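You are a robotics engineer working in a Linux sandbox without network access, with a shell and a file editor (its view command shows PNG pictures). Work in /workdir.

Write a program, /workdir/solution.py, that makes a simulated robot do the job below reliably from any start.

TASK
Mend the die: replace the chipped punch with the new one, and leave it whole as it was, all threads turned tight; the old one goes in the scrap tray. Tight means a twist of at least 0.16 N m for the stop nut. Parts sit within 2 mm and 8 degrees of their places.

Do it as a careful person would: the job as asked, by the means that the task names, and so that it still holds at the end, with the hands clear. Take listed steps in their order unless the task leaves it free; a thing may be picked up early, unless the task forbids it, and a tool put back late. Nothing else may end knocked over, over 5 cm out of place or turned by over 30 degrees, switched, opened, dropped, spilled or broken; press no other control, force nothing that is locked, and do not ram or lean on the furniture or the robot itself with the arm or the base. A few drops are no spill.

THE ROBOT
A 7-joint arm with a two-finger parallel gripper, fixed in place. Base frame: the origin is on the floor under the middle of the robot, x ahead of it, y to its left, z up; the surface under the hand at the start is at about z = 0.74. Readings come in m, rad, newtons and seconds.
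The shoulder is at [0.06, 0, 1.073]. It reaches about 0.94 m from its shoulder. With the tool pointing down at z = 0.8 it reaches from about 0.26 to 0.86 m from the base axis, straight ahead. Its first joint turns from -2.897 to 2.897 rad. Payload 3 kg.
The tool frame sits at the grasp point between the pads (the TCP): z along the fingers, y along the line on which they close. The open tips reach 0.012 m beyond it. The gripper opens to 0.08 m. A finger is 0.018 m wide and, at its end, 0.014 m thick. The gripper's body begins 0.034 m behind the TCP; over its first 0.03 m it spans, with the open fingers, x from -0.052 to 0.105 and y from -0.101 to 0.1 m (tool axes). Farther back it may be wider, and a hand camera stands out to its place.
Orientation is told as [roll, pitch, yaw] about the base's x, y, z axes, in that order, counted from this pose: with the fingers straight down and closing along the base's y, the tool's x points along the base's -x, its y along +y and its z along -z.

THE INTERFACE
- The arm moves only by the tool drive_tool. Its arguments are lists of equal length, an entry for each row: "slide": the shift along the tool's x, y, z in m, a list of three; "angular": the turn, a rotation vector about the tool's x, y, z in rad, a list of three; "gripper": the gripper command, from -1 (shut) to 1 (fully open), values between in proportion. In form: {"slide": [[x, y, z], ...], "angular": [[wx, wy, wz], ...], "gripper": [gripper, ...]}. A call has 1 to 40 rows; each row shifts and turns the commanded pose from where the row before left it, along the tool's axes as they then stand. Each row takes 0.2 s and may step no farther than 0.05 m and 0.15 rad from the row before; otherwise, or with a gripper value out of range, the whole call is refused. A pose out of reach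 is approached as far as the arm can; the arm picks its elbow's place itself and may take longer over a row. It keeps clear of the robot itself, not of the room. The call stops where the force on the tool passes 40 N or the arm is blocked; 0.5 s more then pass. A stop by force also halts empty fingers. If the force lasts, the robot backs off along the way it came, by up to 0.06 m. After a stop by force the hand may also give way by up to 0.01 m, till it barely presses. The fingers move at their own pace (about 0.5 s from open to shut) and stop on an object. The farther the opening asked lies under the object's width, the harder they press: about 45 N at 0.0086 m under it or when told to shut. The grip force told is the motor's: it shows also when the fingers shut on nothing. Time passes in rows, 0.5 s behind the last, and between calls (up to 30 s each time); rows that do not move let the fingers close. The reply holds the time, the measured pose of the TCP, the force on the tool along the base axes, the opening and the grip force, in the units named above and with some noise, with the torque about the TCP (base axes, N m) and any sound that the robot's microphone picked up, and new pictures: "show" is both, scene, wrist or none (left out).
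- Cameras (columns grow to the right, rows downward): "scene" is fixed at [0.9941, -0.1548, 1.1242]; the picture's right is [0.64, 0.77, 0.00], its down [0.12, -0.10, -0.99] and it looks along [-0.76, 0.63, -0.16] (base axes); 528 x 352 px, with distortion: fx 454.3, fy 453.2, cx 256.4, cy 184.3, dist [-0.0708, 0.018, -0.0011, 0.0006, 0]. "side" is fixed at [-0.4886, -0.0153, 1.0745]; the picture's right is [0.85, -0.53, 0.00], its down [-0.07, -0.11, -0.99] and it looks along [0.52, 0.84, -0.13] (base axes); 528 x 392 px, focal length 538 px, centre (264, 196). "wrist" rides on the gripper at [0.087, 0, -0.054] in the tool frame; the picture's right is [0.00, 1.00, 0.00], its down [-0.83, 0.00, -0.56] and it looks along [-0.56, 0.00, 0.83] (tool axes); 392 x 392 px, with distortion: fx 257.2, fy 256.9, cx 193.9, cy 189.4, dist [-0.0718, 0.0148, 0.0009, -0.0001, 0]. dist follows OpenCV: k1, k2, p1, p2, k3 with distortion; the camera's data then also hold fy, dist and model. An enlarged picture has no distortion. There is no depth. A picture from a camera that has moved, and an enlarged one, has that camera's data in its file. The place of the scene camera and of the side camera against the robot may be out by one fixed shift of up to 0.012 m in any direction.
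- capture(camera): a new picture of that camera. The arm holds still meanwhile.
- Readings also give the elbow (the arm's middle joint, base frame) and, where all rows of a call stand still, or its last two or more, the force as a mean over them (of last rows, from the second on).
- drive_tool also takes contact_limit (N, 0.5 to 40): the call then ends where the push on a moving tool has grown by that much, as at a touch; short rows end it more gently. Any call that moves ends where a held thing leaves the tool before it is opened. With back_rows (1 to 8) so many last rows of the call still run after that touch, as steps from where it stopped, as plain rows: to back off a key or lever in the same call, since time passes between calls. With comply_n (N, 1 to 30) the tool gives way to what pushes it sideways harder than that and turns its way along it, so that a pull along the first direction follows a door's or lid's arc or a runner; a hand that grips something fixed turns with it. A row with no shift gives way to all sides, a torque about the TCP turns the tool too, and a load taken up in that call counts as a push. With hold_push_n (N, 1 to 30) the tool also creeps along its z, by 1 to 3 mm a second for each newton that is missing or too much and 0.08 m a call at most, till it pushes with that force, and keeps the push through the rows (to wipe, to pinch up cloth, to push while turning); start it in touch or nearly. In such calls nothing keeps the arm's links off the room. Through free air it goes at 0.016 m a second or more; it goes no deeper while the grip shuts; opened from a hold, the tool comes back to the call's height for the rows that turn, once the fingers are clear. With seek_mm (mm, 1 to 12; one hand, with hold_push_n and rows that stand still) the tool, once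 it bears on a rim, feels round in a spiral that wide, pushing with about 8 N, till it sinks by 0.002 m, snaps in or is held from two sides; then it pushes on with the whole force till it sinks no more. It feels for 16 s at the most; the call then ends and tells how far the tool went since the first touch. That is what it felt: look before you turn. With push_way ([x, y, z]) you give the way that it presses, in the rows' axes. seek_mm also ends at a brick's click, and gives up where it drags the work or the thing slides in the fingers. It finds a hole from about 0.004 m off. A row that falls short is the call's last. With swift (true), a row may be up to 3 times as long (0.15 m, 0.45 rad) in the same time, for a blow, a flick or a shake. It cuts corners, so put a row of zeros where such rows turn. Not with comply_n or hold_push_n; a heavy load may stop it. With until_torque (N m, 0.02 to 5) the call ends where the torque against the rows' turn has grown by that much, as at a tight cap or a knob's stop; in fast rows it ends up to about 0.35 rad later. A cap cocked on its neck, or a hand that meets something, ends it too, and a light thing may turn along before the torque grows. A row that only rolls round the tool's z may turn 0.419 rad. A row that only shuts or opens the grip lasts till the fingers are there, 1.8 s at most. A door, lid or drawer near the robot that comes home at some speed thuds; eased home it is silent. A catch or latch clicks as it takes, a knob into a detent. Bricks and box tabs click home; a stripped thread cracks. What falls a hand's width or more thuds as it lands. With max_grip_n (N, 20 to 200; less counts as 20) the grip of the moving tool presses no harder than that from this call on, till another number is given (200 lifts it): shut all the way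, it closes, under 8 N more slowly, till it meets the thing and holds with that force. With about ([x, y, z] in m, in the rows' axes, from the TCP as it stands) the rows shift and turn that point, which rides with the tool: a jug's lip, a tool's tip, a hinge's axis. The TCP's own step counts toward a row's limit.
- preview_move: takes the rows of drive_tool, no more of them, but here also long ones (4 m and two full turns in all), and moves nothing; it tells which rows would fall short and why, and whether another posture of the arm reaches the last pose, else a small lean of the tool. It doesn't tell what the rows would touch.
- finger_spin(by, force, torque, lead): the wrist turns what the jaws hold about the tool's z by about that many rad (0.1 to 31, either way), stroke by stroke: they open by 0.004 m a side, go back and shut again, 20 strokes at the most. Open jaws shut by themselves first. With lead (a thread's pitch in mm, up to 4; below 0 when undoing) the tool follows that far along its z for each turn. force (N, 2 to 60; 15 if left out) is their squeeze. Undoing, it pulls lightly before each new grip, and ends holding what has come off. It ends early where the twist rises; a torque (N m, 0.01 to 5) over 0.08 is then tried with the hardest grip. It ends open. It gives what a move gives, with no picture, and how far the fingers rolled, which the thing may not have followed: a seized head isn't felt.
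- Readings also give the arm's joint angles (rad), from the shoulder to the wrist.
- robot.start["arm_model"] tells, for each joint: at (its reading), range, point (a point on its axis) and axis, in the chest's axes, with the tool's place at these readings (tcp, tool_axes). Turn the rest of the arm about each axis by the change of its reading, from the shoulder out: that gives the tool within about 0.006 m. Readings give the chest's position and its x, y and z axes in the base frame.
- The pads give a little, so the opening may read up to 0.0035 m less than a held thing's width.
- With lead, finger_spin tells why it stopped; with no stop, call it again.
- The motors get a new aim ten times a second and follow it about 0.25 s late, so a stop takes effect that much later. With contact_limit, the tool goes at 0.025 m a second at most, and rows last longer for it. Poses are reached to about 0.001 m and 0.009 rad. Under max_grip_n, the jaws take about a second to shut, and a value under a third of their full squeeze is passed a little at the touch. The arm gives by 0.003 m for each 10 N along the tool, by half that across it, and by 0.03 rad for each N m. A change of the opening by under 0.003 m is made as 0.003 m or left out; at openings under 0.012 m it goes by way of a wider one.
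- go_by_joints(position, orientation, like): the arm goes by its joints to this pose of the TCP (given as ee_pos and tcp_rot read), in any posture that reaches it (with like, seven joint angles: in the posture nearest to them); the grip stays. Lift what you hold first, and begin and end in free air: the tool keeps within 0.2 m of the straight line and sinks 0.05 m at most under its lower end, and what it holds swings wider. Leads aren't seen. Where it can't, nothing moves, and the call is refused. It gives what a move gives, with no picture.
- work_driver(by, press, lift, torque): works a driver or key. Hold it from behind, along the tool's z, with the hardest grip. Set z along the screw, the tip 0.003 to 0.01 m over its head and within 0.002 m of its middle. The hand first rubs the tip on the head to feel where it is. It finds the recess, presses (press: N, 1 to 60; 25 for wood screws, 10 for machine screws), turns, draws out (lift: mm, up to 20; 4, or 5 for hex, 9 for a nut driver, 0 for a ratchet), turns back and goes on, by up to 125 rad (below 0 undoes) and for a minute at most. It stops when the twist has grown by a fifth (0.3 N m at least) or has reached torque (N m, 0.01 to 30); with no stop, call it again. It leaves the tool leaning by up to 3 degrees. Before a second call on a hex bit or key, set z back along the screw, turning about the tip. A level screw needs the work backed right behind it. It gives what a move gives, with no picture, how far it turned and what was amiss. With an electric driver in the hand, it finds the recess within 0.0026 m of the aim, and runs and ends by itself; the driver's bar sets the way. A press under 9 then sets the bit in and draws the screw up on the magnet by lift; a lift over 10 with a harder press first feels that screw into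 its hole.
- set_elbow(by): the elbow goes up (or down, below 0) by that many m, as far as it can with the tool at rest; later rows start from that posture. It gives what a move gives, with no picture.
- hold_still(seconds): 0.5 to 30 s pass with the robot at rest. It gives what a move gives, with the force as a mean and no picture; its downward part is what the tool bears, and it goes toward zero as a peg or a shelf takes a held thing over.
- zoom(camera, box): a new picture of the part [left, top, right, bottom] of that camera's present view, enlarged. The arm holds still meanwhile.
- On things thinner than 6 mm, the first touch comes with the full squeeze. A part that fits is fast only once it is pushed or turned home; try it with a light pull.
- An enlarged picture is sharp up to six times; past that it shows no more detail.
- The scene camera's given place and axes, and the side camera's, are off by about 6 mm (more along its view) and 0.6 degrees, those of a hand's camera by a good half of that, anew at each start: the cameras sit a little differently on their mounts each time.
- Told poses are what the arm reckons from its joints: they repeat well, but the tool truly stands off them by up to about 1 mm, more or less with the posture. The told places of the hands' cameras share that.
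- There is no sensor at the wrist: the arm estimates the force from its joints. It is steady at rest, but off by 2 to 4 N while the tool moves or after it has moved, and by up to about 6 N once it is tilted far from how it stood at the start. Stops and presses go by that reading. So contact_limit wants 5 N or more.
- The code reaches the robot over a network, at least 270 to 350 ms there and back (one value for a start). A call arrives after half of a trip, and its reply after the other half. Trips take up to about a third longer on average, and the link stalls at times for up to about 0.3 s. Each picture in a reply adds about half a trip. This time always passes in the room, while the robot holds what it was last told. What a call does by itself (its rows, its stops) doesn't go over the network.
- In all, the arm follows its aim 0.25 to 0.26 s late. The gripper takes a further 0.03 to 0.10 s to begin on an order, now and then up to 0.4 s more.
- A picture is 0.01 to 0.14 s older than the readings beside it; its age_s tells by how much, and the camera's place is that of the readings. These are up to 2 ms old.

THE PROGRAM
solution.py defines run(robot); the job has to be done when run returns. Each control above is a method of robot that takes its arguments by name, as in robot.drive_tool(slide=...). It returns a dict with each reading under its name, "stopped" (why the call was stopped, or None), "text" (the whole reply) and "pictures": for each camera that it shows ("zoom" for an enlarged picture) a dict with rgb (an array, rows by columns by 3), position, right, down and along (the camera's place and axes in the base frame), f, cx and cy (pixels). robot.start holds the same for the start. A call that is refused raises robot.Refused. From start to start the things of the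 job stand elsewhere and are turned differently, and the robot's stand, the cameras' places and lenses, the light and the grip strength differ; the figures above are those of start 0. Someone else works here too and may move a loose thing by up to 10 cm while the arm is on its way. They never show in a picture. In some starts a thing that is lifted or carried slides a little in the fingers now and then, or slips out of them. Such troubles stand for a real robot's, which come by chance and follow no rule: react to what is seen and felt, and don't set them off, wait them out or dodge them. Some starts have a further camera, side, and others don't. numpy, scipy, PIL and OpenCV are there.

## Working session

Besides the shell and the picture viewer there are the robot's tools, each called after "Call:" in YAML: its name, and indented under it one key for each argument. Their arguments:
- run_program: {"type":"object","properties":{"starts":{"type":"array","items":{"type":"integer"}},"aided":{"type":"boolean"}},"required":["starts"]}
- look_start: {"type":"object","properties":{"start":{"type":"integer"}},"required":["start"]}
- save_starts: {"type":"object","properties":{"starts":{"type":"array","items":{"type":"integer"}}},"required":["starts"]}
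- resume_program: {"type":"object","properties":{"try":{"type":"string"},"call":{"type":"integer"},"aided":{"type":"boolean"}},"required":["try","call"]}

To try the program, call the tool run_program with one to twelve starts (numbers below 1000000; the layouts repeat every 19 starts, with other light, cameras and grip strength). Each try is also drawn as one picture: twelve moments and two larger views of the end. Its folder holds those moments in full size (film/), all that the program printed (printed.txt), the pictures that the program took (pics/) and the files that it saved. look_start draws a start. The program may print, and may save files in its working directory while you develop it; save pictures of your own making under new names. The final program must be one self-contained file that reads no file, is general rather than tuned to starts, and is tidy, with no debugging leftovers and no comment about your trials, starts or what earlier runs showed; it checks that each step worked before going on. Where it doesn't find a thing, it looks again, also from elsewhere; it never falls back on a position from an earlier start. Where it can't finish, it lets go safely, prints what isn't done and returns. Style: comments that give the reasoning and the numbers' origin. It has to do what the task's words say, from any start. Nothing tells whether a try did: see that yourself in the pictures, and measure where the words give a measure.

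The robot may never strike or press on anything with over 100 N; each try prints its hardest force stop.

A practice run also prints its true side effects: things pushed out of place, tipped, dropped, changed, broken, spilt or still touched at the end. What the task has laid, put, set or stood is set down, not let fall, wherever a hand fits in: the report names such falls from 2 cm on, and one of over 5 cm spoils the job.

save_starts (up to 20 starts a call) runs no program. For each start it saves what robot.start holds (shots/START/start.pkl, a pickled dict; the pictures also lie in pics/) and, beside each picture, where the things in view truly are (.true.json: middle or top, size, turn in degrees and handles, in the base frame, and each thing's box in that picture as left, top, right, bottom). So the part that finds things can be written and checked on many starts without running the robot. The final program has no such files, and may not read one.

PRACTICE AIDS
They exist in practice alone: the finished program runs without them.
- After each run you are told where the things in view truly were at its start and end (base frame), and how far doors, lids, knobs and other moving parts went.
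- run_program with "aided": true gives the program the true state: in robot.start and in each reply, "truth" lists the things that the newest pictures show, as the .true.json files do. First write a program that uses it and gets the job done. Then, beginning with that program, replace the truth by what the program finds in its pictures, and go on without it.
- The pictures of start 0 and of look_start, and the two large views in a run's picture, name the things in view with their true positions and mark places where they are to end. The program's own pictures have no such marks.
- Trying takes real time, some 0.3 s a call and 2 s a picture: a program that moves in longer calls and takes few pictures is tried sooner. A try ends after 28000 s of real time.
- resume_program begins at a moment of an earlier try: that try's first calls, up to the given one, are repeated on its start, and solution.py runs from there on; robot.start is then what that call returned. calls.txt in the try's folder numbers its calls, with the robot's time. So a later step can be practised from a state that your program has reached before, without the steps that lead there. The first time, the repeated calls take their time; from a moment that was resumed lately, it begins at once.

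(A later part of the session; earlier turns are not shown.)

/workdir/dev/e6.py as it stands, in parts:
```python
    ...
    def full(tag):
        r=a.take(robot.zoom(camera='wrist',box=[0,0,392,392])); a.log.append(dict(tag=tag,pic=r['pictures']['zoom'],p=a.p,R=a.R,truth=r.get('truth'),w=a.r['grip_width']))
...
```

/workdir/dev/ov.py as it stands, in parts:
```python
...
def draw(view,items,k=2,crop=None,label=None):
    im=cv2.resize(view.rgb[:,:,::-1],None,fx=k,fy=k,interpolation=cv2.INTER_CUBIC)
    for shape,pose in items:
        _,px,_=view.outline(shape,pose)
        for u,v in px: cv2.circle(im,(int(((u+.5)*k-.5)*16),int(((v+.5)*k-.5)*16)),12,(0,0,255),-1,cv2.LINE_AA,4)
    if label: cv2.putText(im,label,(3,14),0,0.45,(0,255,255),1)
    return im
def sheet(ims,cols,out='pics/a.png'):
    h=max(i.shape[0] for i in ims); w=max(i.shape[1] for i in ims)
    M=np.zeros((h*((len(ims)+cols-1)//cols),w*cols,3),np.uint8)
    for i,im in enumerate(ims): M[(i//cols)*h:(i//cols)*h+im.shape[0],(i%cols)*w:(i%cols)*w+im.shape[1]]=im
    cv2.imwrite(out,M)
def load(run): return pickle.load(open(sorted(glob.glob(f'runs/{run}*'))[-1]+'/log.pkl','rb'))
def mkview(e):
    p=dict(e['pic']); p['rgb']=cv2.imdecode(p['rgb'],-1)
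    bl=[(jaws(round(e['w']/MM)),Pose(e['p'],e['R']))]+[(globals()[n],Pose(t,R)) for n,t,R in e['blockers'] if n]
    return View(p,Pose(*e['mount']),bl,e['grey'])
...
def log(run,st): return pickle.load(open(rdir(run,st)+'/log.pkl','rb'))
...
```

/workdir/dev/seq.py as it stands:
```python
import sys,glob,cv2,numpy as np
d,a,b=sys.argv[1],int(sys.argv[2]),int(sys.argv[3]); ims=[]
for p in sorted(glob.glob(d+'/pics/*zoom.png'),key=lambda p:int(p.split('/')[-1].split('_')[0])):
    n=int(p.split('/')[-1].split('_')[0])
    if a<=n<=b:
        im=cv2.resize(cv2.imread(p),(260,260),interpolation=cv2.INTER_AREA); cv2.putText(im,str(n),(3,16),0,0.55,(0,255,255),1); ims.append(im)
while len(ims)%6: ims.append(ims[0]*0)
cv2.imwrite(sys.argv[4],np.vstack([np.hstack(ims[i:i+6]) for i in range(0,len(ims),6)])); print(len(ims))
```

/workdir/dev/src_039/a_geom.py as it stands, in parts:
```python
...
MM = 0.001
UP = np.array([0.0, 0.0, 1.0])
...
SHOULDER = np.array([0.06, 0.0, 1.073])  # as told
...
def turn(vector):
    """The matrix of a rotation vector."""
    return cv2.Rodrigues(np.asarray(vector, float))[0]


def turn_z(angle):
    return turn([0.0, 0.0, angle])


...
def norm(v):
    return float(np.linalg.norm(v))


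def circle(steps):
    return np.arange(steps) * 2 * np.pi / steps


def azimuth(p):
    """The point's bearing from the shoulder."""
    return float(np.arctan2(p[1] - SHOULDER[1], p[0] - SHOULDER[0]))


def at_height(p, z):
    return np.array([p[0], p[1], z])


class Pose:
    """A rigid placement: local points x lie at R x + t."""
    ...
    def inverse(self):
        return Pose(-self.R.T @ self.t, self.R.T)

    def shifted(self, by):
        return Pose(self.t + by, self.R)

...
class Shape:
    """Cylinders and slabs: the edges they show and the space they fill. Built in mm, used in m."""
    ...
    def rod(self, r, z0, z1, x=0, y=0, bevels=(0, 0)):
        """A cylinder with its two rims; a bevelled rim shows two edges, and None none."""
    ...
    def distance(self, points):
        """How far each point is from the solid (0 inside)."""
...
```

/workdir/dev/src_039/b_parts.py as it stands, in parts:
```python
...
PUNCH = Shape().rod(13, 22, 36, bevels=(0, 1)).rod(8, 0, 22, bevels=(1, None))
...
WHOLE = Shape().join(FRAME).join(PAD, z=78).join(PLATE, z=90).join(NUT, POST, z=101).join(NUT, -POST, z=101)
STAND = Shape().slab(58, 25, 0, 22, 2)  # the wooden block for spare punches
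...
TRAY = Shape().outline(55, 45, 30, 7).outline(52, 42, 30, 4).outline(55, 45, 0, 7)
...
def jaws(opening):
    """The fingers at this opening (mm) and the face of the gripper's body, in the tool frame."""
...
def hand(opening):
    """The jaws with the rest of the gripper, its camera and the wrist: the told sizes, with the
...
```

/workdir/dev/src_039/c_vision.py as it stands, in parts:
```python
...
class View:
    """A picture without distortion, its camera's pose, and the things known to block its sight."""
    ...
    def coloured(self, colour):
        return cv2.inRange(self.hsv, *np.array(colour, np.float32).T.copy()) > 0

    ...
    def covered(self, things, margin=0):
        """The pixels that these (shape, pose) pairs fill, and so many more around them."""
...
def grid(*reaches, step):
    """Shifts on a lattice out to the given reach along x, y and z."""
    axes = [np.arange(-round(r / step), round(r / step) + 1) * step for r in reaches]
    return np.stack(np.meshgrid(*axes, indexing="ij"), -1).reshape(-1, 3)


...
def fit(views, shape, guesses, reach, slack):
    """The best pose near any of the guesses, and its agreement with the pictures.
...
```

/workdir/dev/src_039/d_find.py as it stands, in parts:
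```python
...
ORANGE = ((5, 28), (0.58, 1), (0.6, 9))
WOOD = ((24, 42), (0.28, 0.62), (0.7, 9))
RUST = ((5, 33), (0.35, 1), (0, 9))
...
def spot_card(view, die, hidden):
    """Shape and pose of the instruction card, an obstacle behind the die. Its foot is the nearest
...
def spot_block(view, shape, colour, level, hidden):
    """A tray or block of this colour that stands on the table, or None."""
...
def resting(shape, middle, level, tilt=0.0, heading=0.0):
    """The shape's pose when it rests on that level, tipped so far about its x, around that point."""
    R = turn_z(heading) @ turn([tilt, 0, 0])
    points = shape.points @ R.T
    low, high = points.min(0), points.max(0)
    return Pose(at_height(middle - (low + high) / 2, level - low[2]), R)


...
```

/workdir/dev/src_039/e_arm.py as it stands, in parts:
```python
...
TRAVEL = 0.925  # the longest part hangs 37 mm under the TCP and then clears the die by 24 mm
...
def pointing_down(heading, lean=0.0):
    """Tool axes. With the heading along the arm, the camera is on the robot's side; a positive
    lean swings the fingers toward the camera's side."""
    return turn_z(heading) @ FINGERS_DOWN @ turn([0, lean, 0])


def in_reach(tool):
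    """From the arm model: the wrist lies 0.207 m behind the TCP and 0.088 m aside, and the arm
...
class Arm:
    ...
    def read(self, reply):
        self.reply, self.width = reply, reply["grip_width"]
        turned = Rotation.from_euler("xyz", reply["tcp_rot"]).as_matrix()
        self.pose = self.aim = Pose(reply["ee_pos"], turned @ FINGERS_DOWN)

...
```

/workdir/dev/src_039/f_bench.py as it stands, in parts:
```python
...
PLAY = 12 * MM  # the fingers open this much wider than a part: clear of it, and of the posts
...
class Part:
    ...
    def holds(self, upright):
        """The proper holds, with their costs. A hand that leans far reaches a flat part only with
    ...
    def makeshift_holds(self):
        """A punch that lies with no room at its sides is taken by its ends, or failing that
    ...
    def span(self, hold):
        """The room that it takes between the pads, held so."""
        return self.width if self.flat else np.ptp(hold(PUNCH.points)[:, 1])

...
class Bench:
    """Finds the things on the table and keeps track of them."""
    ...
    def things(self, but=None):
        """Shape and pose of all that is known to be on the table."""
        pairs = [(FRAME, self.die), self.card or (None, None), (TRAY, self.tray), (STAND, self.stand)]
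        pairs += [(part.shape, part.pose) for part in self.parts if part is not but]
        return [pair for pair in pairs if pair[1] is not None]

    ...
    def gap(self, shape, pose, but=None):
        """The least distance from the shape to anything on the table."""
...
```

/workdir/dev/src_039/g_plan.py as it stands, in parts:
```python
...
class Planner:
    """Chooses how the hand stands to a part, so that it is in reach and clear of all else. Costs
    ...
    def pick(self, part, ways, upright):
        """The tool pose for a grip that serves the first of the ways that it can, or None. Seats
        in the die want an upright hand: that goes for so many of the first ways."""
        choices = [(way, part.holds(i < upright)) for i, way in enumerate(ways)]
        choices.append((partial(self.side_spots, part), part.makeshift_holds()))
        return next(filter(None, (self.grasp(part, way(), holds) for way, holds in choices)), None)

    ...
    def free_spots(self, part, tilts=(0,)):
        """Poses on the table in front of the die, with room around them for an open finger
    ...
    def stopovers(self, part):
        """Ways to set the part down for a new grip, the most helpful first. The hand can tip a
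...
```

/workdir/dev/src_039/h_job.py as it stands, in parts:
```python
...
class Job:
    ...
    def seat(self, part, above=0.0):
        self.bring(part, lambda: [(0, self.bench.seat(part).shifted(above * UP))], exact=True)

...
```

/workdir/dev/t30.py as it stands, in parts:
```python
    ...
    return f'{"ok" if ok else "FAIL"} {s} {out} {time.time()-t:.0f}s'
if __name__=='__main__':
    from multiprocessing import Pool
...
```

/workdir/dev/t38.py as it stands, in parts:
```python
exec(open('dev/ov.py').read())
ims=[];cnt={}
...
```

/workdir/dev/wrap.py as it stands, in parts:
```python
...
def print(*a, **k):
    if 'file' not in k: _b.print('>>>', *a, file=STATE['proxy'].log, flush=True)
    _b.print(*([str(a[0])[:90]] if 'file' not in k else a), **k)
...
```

View /workdir/pics/a.png

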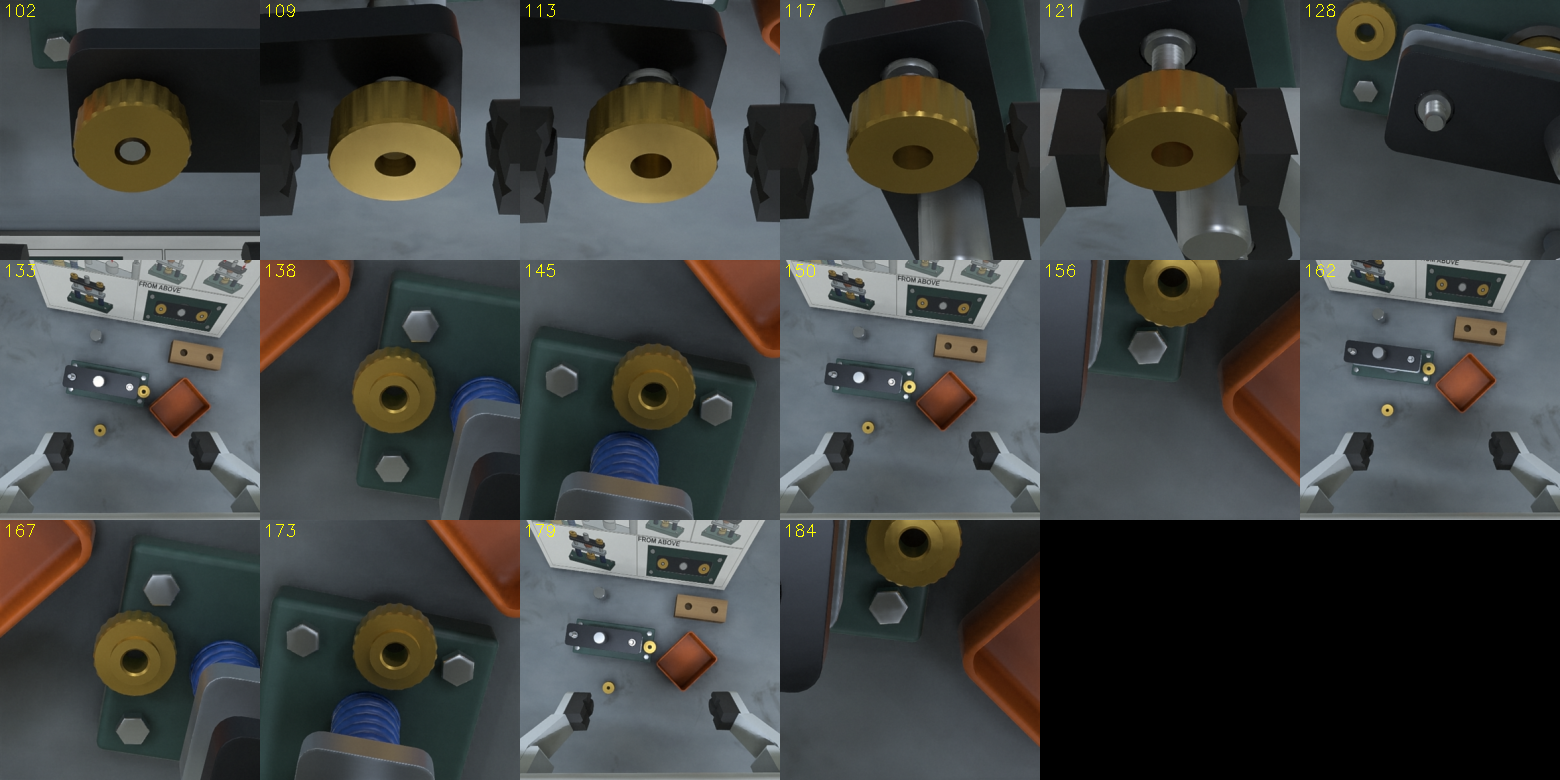

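View /workdir/pics/b.png

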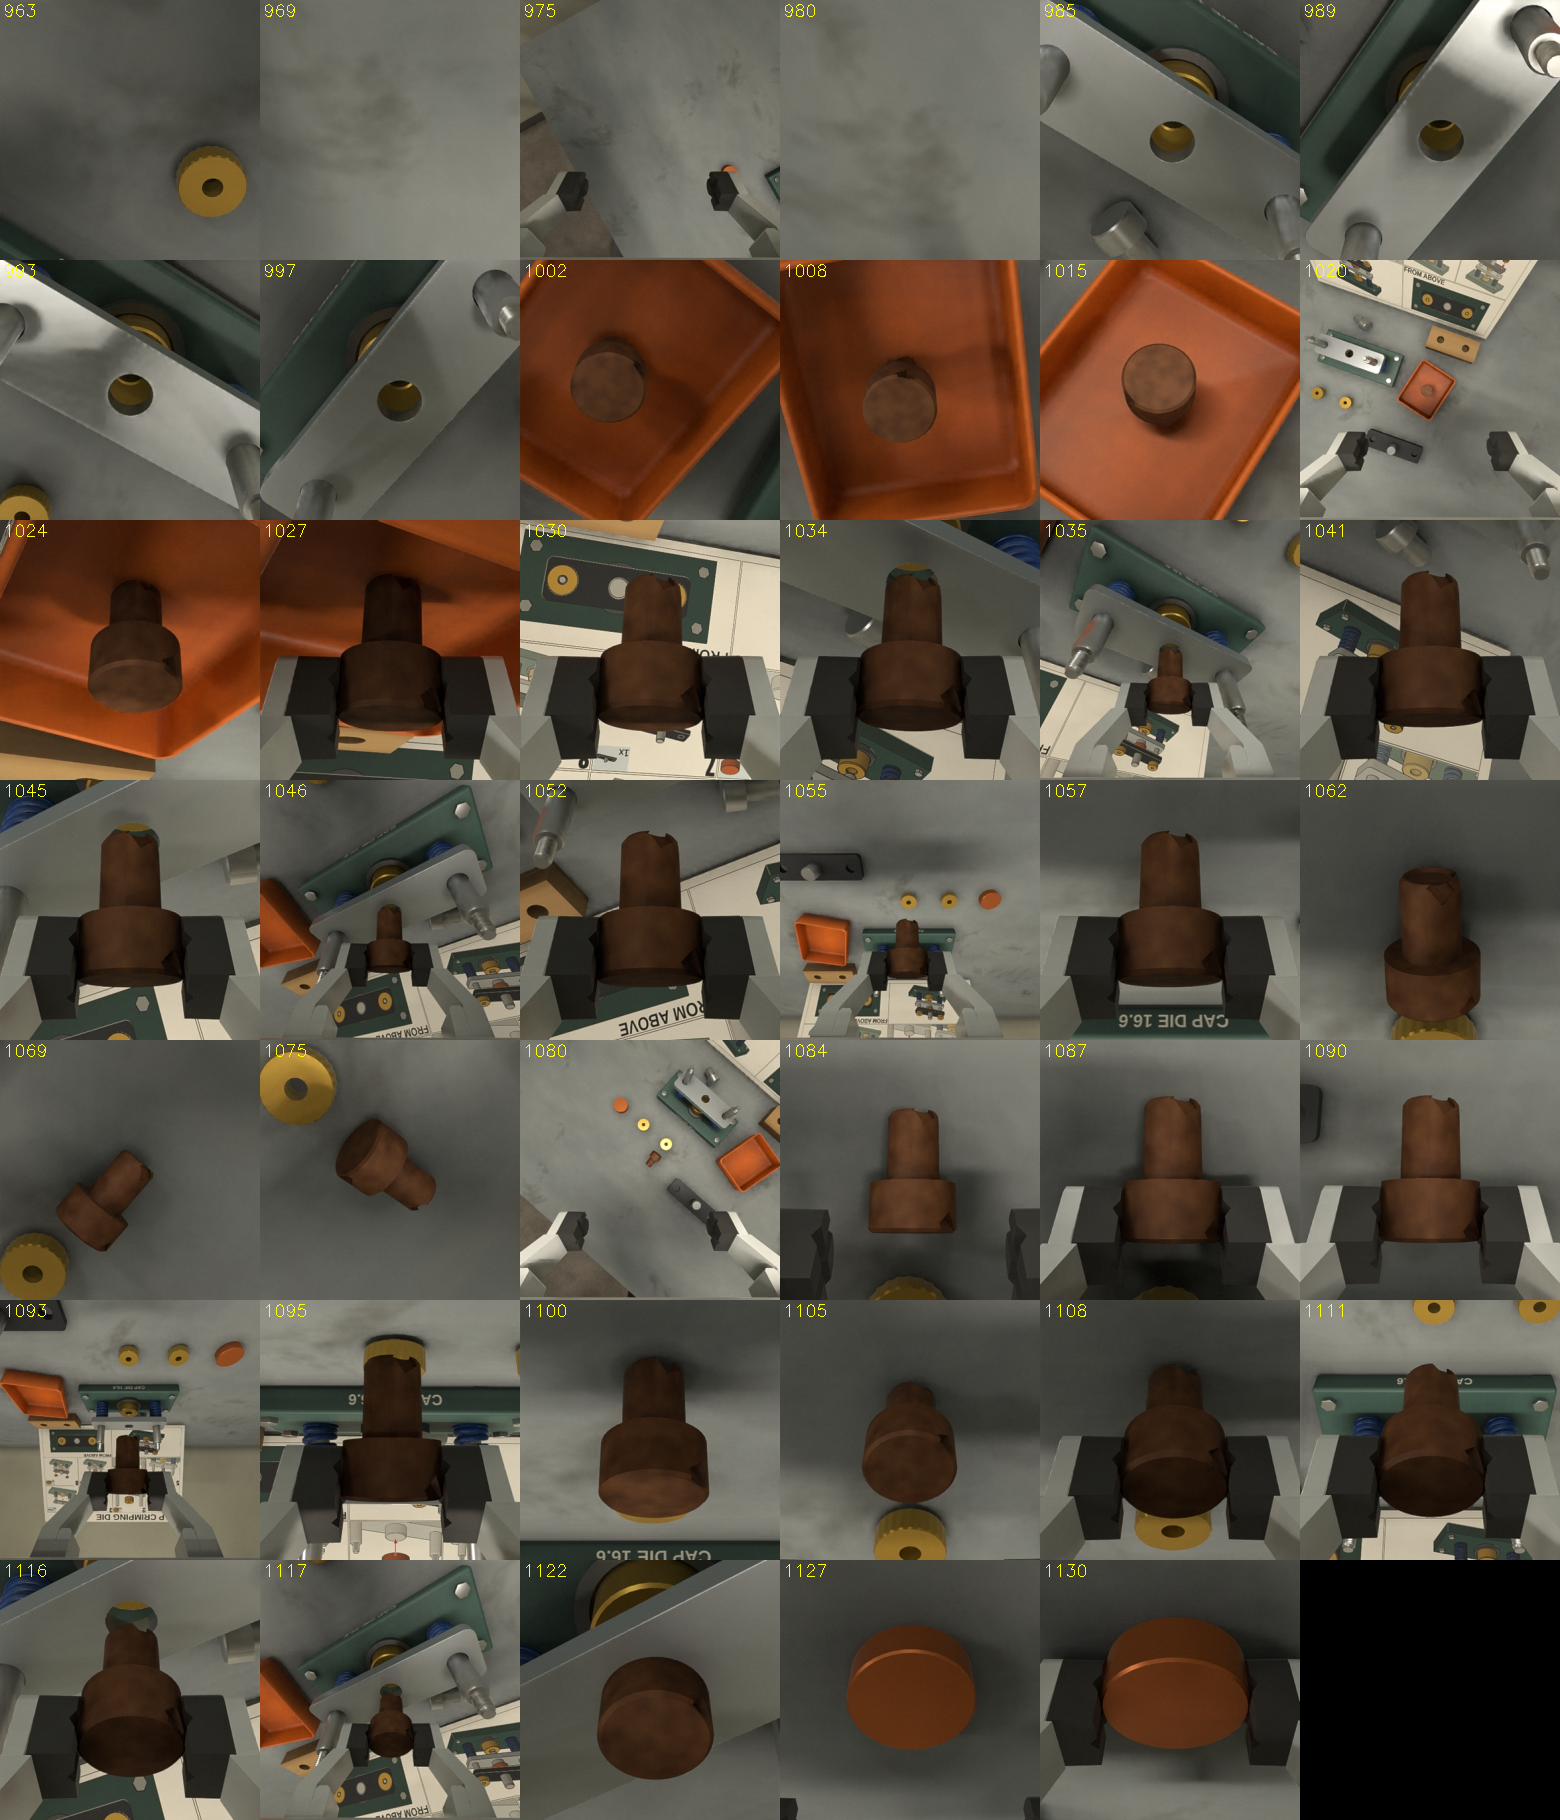

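```bash
cd /workdir && cat runs/039_start330/pics/133_zoom.json; cat >> dev/ov.py <<'E'
import json
def pic(run,st,n):
    b=f'runs/{run}_start{st}/pics/{n:03d}_zoom'; p=json.load(open(b+'.json')); p['rgb']=cv2.imread(b+'.png')[:,:,::-1]; return p
def scene(run,st,n,die,deg):
    class A: held=None
    b=Bench(None,A(),None); b.die=Pose([*die,0.7405],turn_z(np.radians(deg)))
    v=View(pic(run,st,n)); hid=np.zeros(v.rgb.shape[:2],bool)
    b.card=spot_card(v,b.die,v.covered([(WHOLE,b.die)],3))
    beh=v.covered([b.card]); b.tray=spot_block(v,TRAY,ORANGE,0.7405,beh); b.stand=spot_block(v,STAND,WOOD,0.7405,beh)
    return b
E
cat > dev/t39.py <<'E'
exec(open('dev/ov.py').read())
def cases():
    b=scene('039',330,133,(0.7595,0.21),-90)
    for p in b.parts[:-1]: p.pose=b.seat(p)
    b.nuts[0].pose=Pose([0.648,0.208,0.7405]); b.new.pose=Pose([0.86,0.252,0.7405])
    b.nuts[1].pose=b.resting(b.nuts[1],np.array([0.756,0.125,0.764]),0.7405+0.0167,np.pi,0)
    yield '330',b,b.nuts[1],False
    b=scene('039',328,37,(0.6595,0.41),-90)
    b.nuts[0].pose=b.die*Pose([0,-0.11,0]); b.nuts[1].pose=b.die*Pose([-0.07,-0.11,0]); b.pad.pose=b.die*Pose([-0.14,-0.11,0]); b.plate.pose=b.die*Pose([0.14,-0.17,0]); b.old.pose=b.tray*Pose([0,0,0.004])
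    v=View(pic('039',328,226)); g=[b.resting(b.new,np.array([0.739,0.437,0.753]),0.7405,np.pi/2,a) for a in circle(24)]
    b.new.pose,s=fit([v],PUNCH,g,(0.01,0.01,0),(0.005,0.005,0.0005,0.1,0.1,0.1))
    yield '328',b,b.new,True
if __name__=='__main__':
  for name,b,part,exact in cases():
    D=b.die.inverse(); print(name,'part',D(part.pose(part.middle))*1000,(D*part.pose).R[:,2],'card',(D*b.card[1]).t,(D*b.card[1]).heading,'tray',(D*b.tray).t)
    P=Planner(b); ways=[(lambda:[(0,b.seat(part))]) if exact else (lambda:P.free_spots(part)),*P.stopovers(part)]
    t=time.time(); print('pick',P.pick(part,ways,int(exact)),time.time()-t)
    for nm,hs in (('proper',part.holds(False)),('makeshift',part.makeshift_holds())):
        best=[]
        for c,h in hs:
            for tn in part.turns:
                tool=part.pose*tn*h.inverse()
                if tool.R[2,2]<-0.4 and abs(tool.R[2,1])<0.3:
                    sh=hand(round((part.span(h)+PLAY)/MM))
                    g0=min(tool(sh.points)[:,2].min()-b.die.t[2],sh.distance((tool.inverse()*part.pose)(part.shape.points)).min())
                    if g0>1.2*MM:
                        g=b.gap(sh,tool,but=part)
                        if g>1.2*MM: g=min(b.gap(sh,tool.shifted(d*UP),but=part) for d in (0,0.015,0.03,0.05,0.08))
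                        else: continue
                        best.append((round(g*1000,1),round(g0*1000,1),in_reach(tool),in_reach(Pose(at_height(tool.t,TRAVEL),tool.R)),round(np.degrees(tool.heading)),np.round(tool.R[:,2],2).tolist(),round(c,1)))
        best.sort(reverse=True); print(nm,len(best)); [print('   ',x) for x in best[:6]]; print('  in reach'); [print('   ',x) for x in [x for x in best if x[2]][:6]]
E
timeout 560 python dev/t39.py
```

```text
{"position": [0.7579, 0.1577, 1.1196], "right": [0.1812, -0.9834, -0.0057], "down": [-0.9834, -0.1811, -0.0029], "along": [0.0018, 0.006, -1.0], "f": 238.8, "cx": 193.6, "cy": 189.6, "age_s": 0.036}330 part [85.  -3.5 23.2] [ 0. -0. -1.] card [-0.     0.148  0.   ] 4.440892098500626e-16 tray [ 0.1706 -0.0275  0.    ]
pick None 84.8966555595398
proper 5
    (np.float64(0.0), np.float64(6.1), False, False, -135, [0.45, 0.45, -0.77], np.float64(6.2))
    (np.float64(0.0), np.float64(6.1), False, False, -135, [0.42, 0.42, -0.81], np.float64(6.3))
    (np.float64(0.0), np.float64(6.1), False, False, -135, [0.37, 0.37, -0.85], np.float64(6.3))
    (np.float64(0.0), np.float64(6.1), False, False, -135, [0.33, 0.33, -0.88], np.float64(6.4))
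    (np.float64(0.0), np.float64(6.1), False, False, -135, [0.29, 0.29, -0.91], np.float64(6.5))
  in reach
makeshift 0
  in reach
328 part [-28.4043  80.0609  13.0628] [ 0.9378 -0.3471  0.0047] card [-0.0014  0.14    0.    ] 0.010000000000000453 tray [ 0.1664 -0.0179  0.    ]
pick None 6.258428335189819
proper 0
  in reach
makeshift 7
    (np.float64(12.0), np.float64(3.0), np.False_, np.False_, 21, [-0.26, -0.11, -0.96], np.float64(2.6))
    (np.float64(10.9), np.float64(3.4), np.False_, np.False_, 21, [-0.2, -0.09, -0.98], np.float64(2.5))
    (np.float64(10.5), np.float64(1.4), np.False_, np.False_, 12, [-0.23, 0.0, -0.97], np.float64(2.1))
    (np.float64(8.9), np.float64(1.4), np.False_, np.False_, 31, [-0.16, -0.17, -0.97], np.float64(2.9))
    (np.float64(6.2), np.float64(1.8), np.False_, np.False_, 31, [-0.1, -0.13, -0.99], np.float64(2.8))
    (np.float64(6.1), np.float64(3.7), np.False_, np.False_, 21, [-0.14, -0.06, -0.99], np.float64(2.4))
  in reach
```

```bash
cd /workdir && python dev/seq.py runs/039_start328 51 160 pics/a.png; grep -l "new punch: it is not where\|new punch: it has shifted" runs/0[23]*/printed.txt | tr '\n' ' '
```

```text
30
runs/022_start4/printed.txt runs/024_start9/printed.txt runs/027_start0/printed.txt runs/027_start2/printed.txt runs/029_start18/printed.txt runs/030_start13/printed.txt runs/030_start18/printed.txt runs/031_start314/printed.txt runs/032_start1/printed.txt runs/032_start10/printed.txt runs/032_start2/printed.txt runs/032_start3/printed.txt runs/032_start8/printed.txt runs/033_start322/printed.txt runs/034_start1/printed.txt runs/034_start12/printed.txt runs/034_start15/printed.txt runs/034_start3/printed.txt runs/035_start1/printed.txt runs/035_start12/printed.txt runs/035_start14/printed.txt runs/035_start9/printed.txt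 runs/036_start16/printed.txt runs/038_start18/printed.txt runs/039_start328/printed.txt runs/039_start333/printed.txt 
```

View /workdir/pics/a.png

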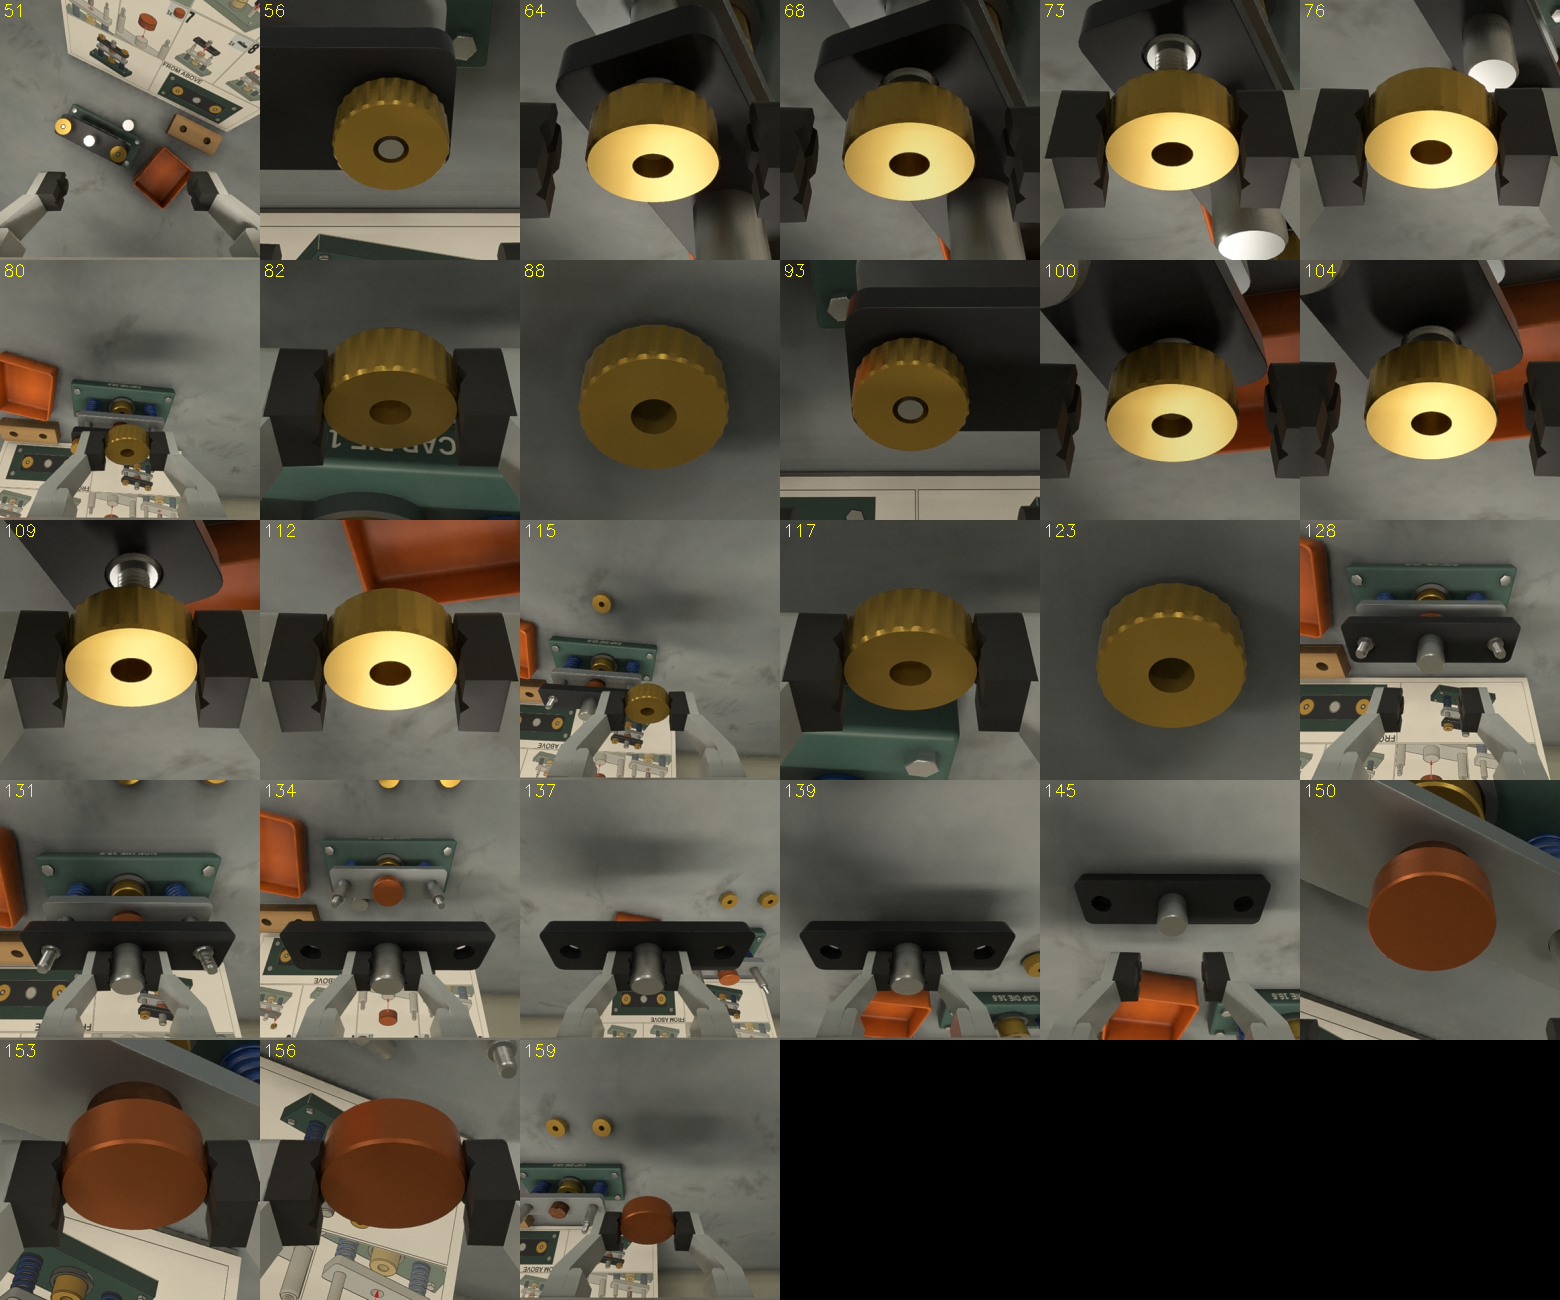

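```bash
cd /workdir && cat > dev/t40.py <<'E'
exec(open('dev/t39.py').read().split("if __name__")[0])
from scipy.optimize import differential_evolution
def sdist(shape,points):
    gap = np.full(len(points), np.inf)
    for low, high in shape.boxes:
        q=np.maximum(low - points, points - high); gap=np.minimum(gap,np.linalg.norm(q.clip(0),axis=1)+q.max(1).clip(None,0))
    for x, y, z0, z1, r in shape.cylinders:
        a=np.hypot(points[:, 0] - x, points[:, 1] - y) - r; c=np.maximum(z0 - points[:, 2], points[:, 2] - z1)
        gap=np.minimum(gap,np.hypot(a.clip(0),c.clip(0))+np.maximum(a,c).clip(None,0))
    return gap
def stretch(tool):
    axis = tool.R[:, 2]; wrist = tool.t - 0.207 * axis - SHOULDER
    return np.hypot(norm(np.cross(wrist, axis)) - 0.088, wrist @ axis)
name,b,part,exact=list(cases())[int(sys.argv[1])]
near=[(s,p) for s,p in b.things(part) if s is b.card[0] or norm(p.t-part.pose.t)<0.2]
obs=np.vstack([p(s.points[::2]) for s,p in near if len(s.points)])
c=part.pose([0,0,part.grip if part.flat else 22])
def mk(x):
    R=turn([x[0],x[1],0])@pointing_down(azimuth(c)+x[2]); return Pose(c-R@(x[3:6]*MM),R)
def f(x):
    tool=mk(x); loc=(tool.inverse()*part.pose)(part.shape.points)
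    op=2*np.abs(loc[:,1]).max()/MM+6; sh=hand(int(min(80,op)/2)*2); W=tool(sh.points[::3])
    cl=jaws(int(np.ptp(loc[:,1])/MM/2)*2); W=np.vstack([W,tool(cl.points[::2])])
    g=[W[:,2].min()-b.die.t[2],sdist(sh,tool.inverse()(obs)).min(),0.711-stretch(tool)+0.002,(80-op)*MM+0.004]+[sdist(s,p.inverse()(W)).min() for s,p in near]
    return -min(g)/MM
for ymax,hr in product((0.1,24),((-1.6,0),(0,1.6),(1.6,3.2))):
    r=differential_evolution(f,[(-1.1,1.1),(-1.1,1.1),hr,(-7,7),(-ymax,ymax),(-3,11)],maxiter=50,popsize=12,seed=1,polish=False,tol=0)
    t=mk(r.x); print(name,ymax,'gap',round(-r.fun,1),r.x.round(2),'axis(die)',(b.die.R.T@t.R[:,2]).round(2),'close',(b.die.R.T@t.R[:,1]).round(2),flush=True)
E
(timeout 550 python dev/t40.py 0 > /tmp/o0 2>&1 & timeout 550 python dev/t40.py 1 > /tmp/o1 2>&1; wait); cat /tmp/o0 /tmp/o1
```

```text
330 0.1 gap 2.1 [ 0.61  0.28 -1.24 -6.86 -0.08 10.99] axis(die) [-0.56 -0.26 -0.78] close [-0.47  0.88  0.04]
330 0.1 gap 0.4 [ 0.6  -0.06  1.15  6.97  0.07 11.  ] axis(die) [-0.56  0.06 -0.82] close [-0.21 -0.97  0.08]
330 0.1 gap -1.4 [ 0.4  -0.09  2.15 -6.97  0.03  7.44] axis(die) [-0.39  0.09 -0.92] close [ 0.62 -0.71 -0.33]
330 24 gap 3.2 [  0.39   0.25  -1.18  -6.98 -18.63  10.99] axis(die) [-0.38 -0.24 -0.89] close [-0.54  0.84  0.  ]
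330 24 gap 2.8 [ 0.47 -0.09  0.77  6.88 17.6  10.99] axis(die) [-0.46  0.09 -0.89] close [-0.53 -0.82  0.19]
330 24 gap -0.6 [ 0.43  0.16  2.25 -3.17 -6.35  9.75] axis(die) [-0.41 -0.16 -0.9 ] close [ 0.71 -0.67 -0.21]
328 0.1 gap -20390.6 [-1.09  0.37 -0.01 -7.    0.07 11.  ] axis(die) [ 0.86 -0.29 -0.41] close [0.33 0.94 0.01]
328 0.1 gap -20390.6 [-1.06  0.48  0.13 -7.   -0.1  11.  ] axis(die) [ 0.83 -0.38 -0.4 ] close [ 0.32  0.92 -0.21]
328 0.1 gap -20390.6 [-1.09  0.37  3.09  7.    0.05 11.  ] axis(die) [ 0.87 -0.29 -0.41] close [-0.34 -0.94 -0.05]
328 24 gap -20382.8 [-0.95  0.72 -1.43  6.99 23.98 10.99] axis(die) [ 0.74 -0.56 -0.37] close [0.53 0.15 0.83]
328 24 gap -20382.8 [ -0.97   0.59   1.55  -6.87 -24.    11.  ] axis(die) [ 0.77 -0.47 -0.42] close [-0.46  0.05 -0.89]
328 24 gap -20382.8 [ -0.96   0.65   2.19   6.93 -23.98  11.  ] axis(die) [ 0.76 -0.52 -0.4 ] close [-0.64 -0.5  -0.58]
```

```bash
cd /workdir && sed -i 's/else 22\])/else 0.022])/' dev/t40.py && timeout 550 python dev/t40.py 1; grep -h -B3 "no room to grip" runs/03[0-8]_start*/trace.txt | grep found | awk '{print $3,$4,$5,$6,$7,$8}' | uniq | head -60; grep -c "no room to grip" runs/03*/printed.txt | grep -v ':0'
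```

```text
328 0.1 gap 4.9 [ 0.19  0.05 -0.72 -6.98  0.09 10.97] axis(die) [-0.18 -0.04 -0.98] close [-0.97  0.15  0.18]
328 0.1 gap -1.9 [-0.07 -0.18  0.1   5.37 -0.06  5.46] axis(die) [ 0.07  0.18 -0.98] close [-0.78 -0.61 -0.17]
328 0.1 gap 3.9 [ 0.31 -0.06  3.17 -6.8   0.05 10.97] axis(die) [-0.31  0.06 -0.95] close [ 0.79  0.57 -0.22]
328 24 gap 4.6 [ 0.22  0.05 -0.67 -6.8  -2.43 10.92] axis(die) [-0.22 -0.05 -0.98] close [-0.97  0.1   0.21]
328 24 gap -2.6 [  0.29   0.16   0.88   6.77 -21.85  10.42] axis(die) [-0.28 -0.16 -0.95] close [-0.1  -0.98  0.19]
328 24 gap 2.8 [ 0.26 -0.02  3.18 -6.92  5.72 10.92] axis(die) [-0.26  0.02 -0.96] close [ 0.79  0.57 -0.2 ]
[156. 161. 6.] tilt 180 
[156. 161. 5.] tilt 180 
[156. 161. 6.] tilt 180 
[156. 161. 7.] tilt 0 
[156. 161. 6.] tilt 180 
[156. 160. 8.] tilt 0 
[156. 161. 6.] tilt 180 
[ 29. -121. 4.] tilt 178
[57. -5. 31.] tilt 0 
[ 0. -0. 78.] tilt 0
[ 0. -0. 76.] tilt 0
[ 0. -1. 79.] tilt 0
[ 6. -1. 77.] tilt 0
[-0. -1. 77.] tilt 0 
[ 0. -0. 76.] tilt 0
[ 0. -0. 78.] tilt 0
[ 0. 0. 76.] tilt 0
[ 1. -2. 78.] tilt 6
[ 9. -37. 7.] tilt 0
[33. 74. 12.] tilt 76 
[33. 74. 13.] tilt 76 
[32. 74. 13.] tilt 76 
[33. 75. 13.] tilt 76 
[33. 74. 13.] tilt 76 
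[32. 74. 14.] tilt 76 
[33. 74. 13.] tilt 76 
[33. 75. 13.] tilt 76 
runs/031_start314/printed.txt:11
runs/032_start1/printed.txt:3
runs/032_start10/printed.txt:3
runs/032_start11/printed.txt:3
runs/032_start2/printed.txt:6
runs/032_start3/printed.txt:3
runs/032_start8/printed.txt:2
runs/033_start319/printed.txt:11
runs/035_start12/printed.txt:11
runs/035_start3/printed.txt:1
runs/035_start9/printed.txt:1
runs/036_start6/printed.txt:10
runs/037_start15/printed.txt:1
runs/038_start6/printed.txt:11
runs/039_start328/printed.txt:4
runs/039_start330/printed.txt:11
```

```bash
cd /workdir && cat > dev/t41.py <<'E'
exec(open('dev/ov.py').read())
ims=[];hist=[]
HEAD=Shape().rod(13,22,36)
for d in sorted(glob.glob('runs/02[5789]_start*/log.pkl')+glob.glob('runs/03[0-8]_start*/log.pkl')):
    for e in pickle.load(open(d,'rb')):
        if e['tag'] not in ('any_pose','see'): continue
        fs=[f for f in e['fits'] if f[0]=='PUNCH' and f[3]>0.62]
        if not fs: continue
        v=mkview(e); f=max(fs,key=lambda f:f[3]); P=Pose(f[1],f[2])
        o=v.covered([(HEAD,P)]); s=(v.coloured(RUST)&o).sum()/max(o.sum(),1); hist.append(s)
        if 0.1<s<0.85: ims.append((s,cv2.resize(draw(v,[(PUNCH,P)],k=1,label='%s %d s%.2f r%.2f'%(d[5:17],e['n'],f[3],s)),(220,220))))
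print(len(hist),np.histogram(hist,np.arange(0,1.11,.1))[0],len(ims)); ims.sort(key=lambda x:x[0]); print([round(float(s),2) for s,_ in ims])
sheet([i for _,i in ims][:42],7)
E
timeout 570 python dev/t41.py
```

```text
820 [644  39   1   0   0   0   1   2   8 101  24] 45
[0.1, 0.1, 0.11, 0.11, 0.11, 0.11, 0.11, 0.12, 0.12, 0.12, 0.12, 0.13, 0.13, 0.13, 0.13, 0.13, 0.13, 0.13, 0.13, 0.13, 0.14, 0.14, 0.14, 0.14, 0.14, 0.15, 0.15, 0.15, 0.15, 0.15, 0.16, 0.16, 0.16, 0.16, 0.17, 0.17, 0.18, 0.18, 0.19, 0.2, 0.66, 0.76, 0.77, 0.83, 0.84]
```

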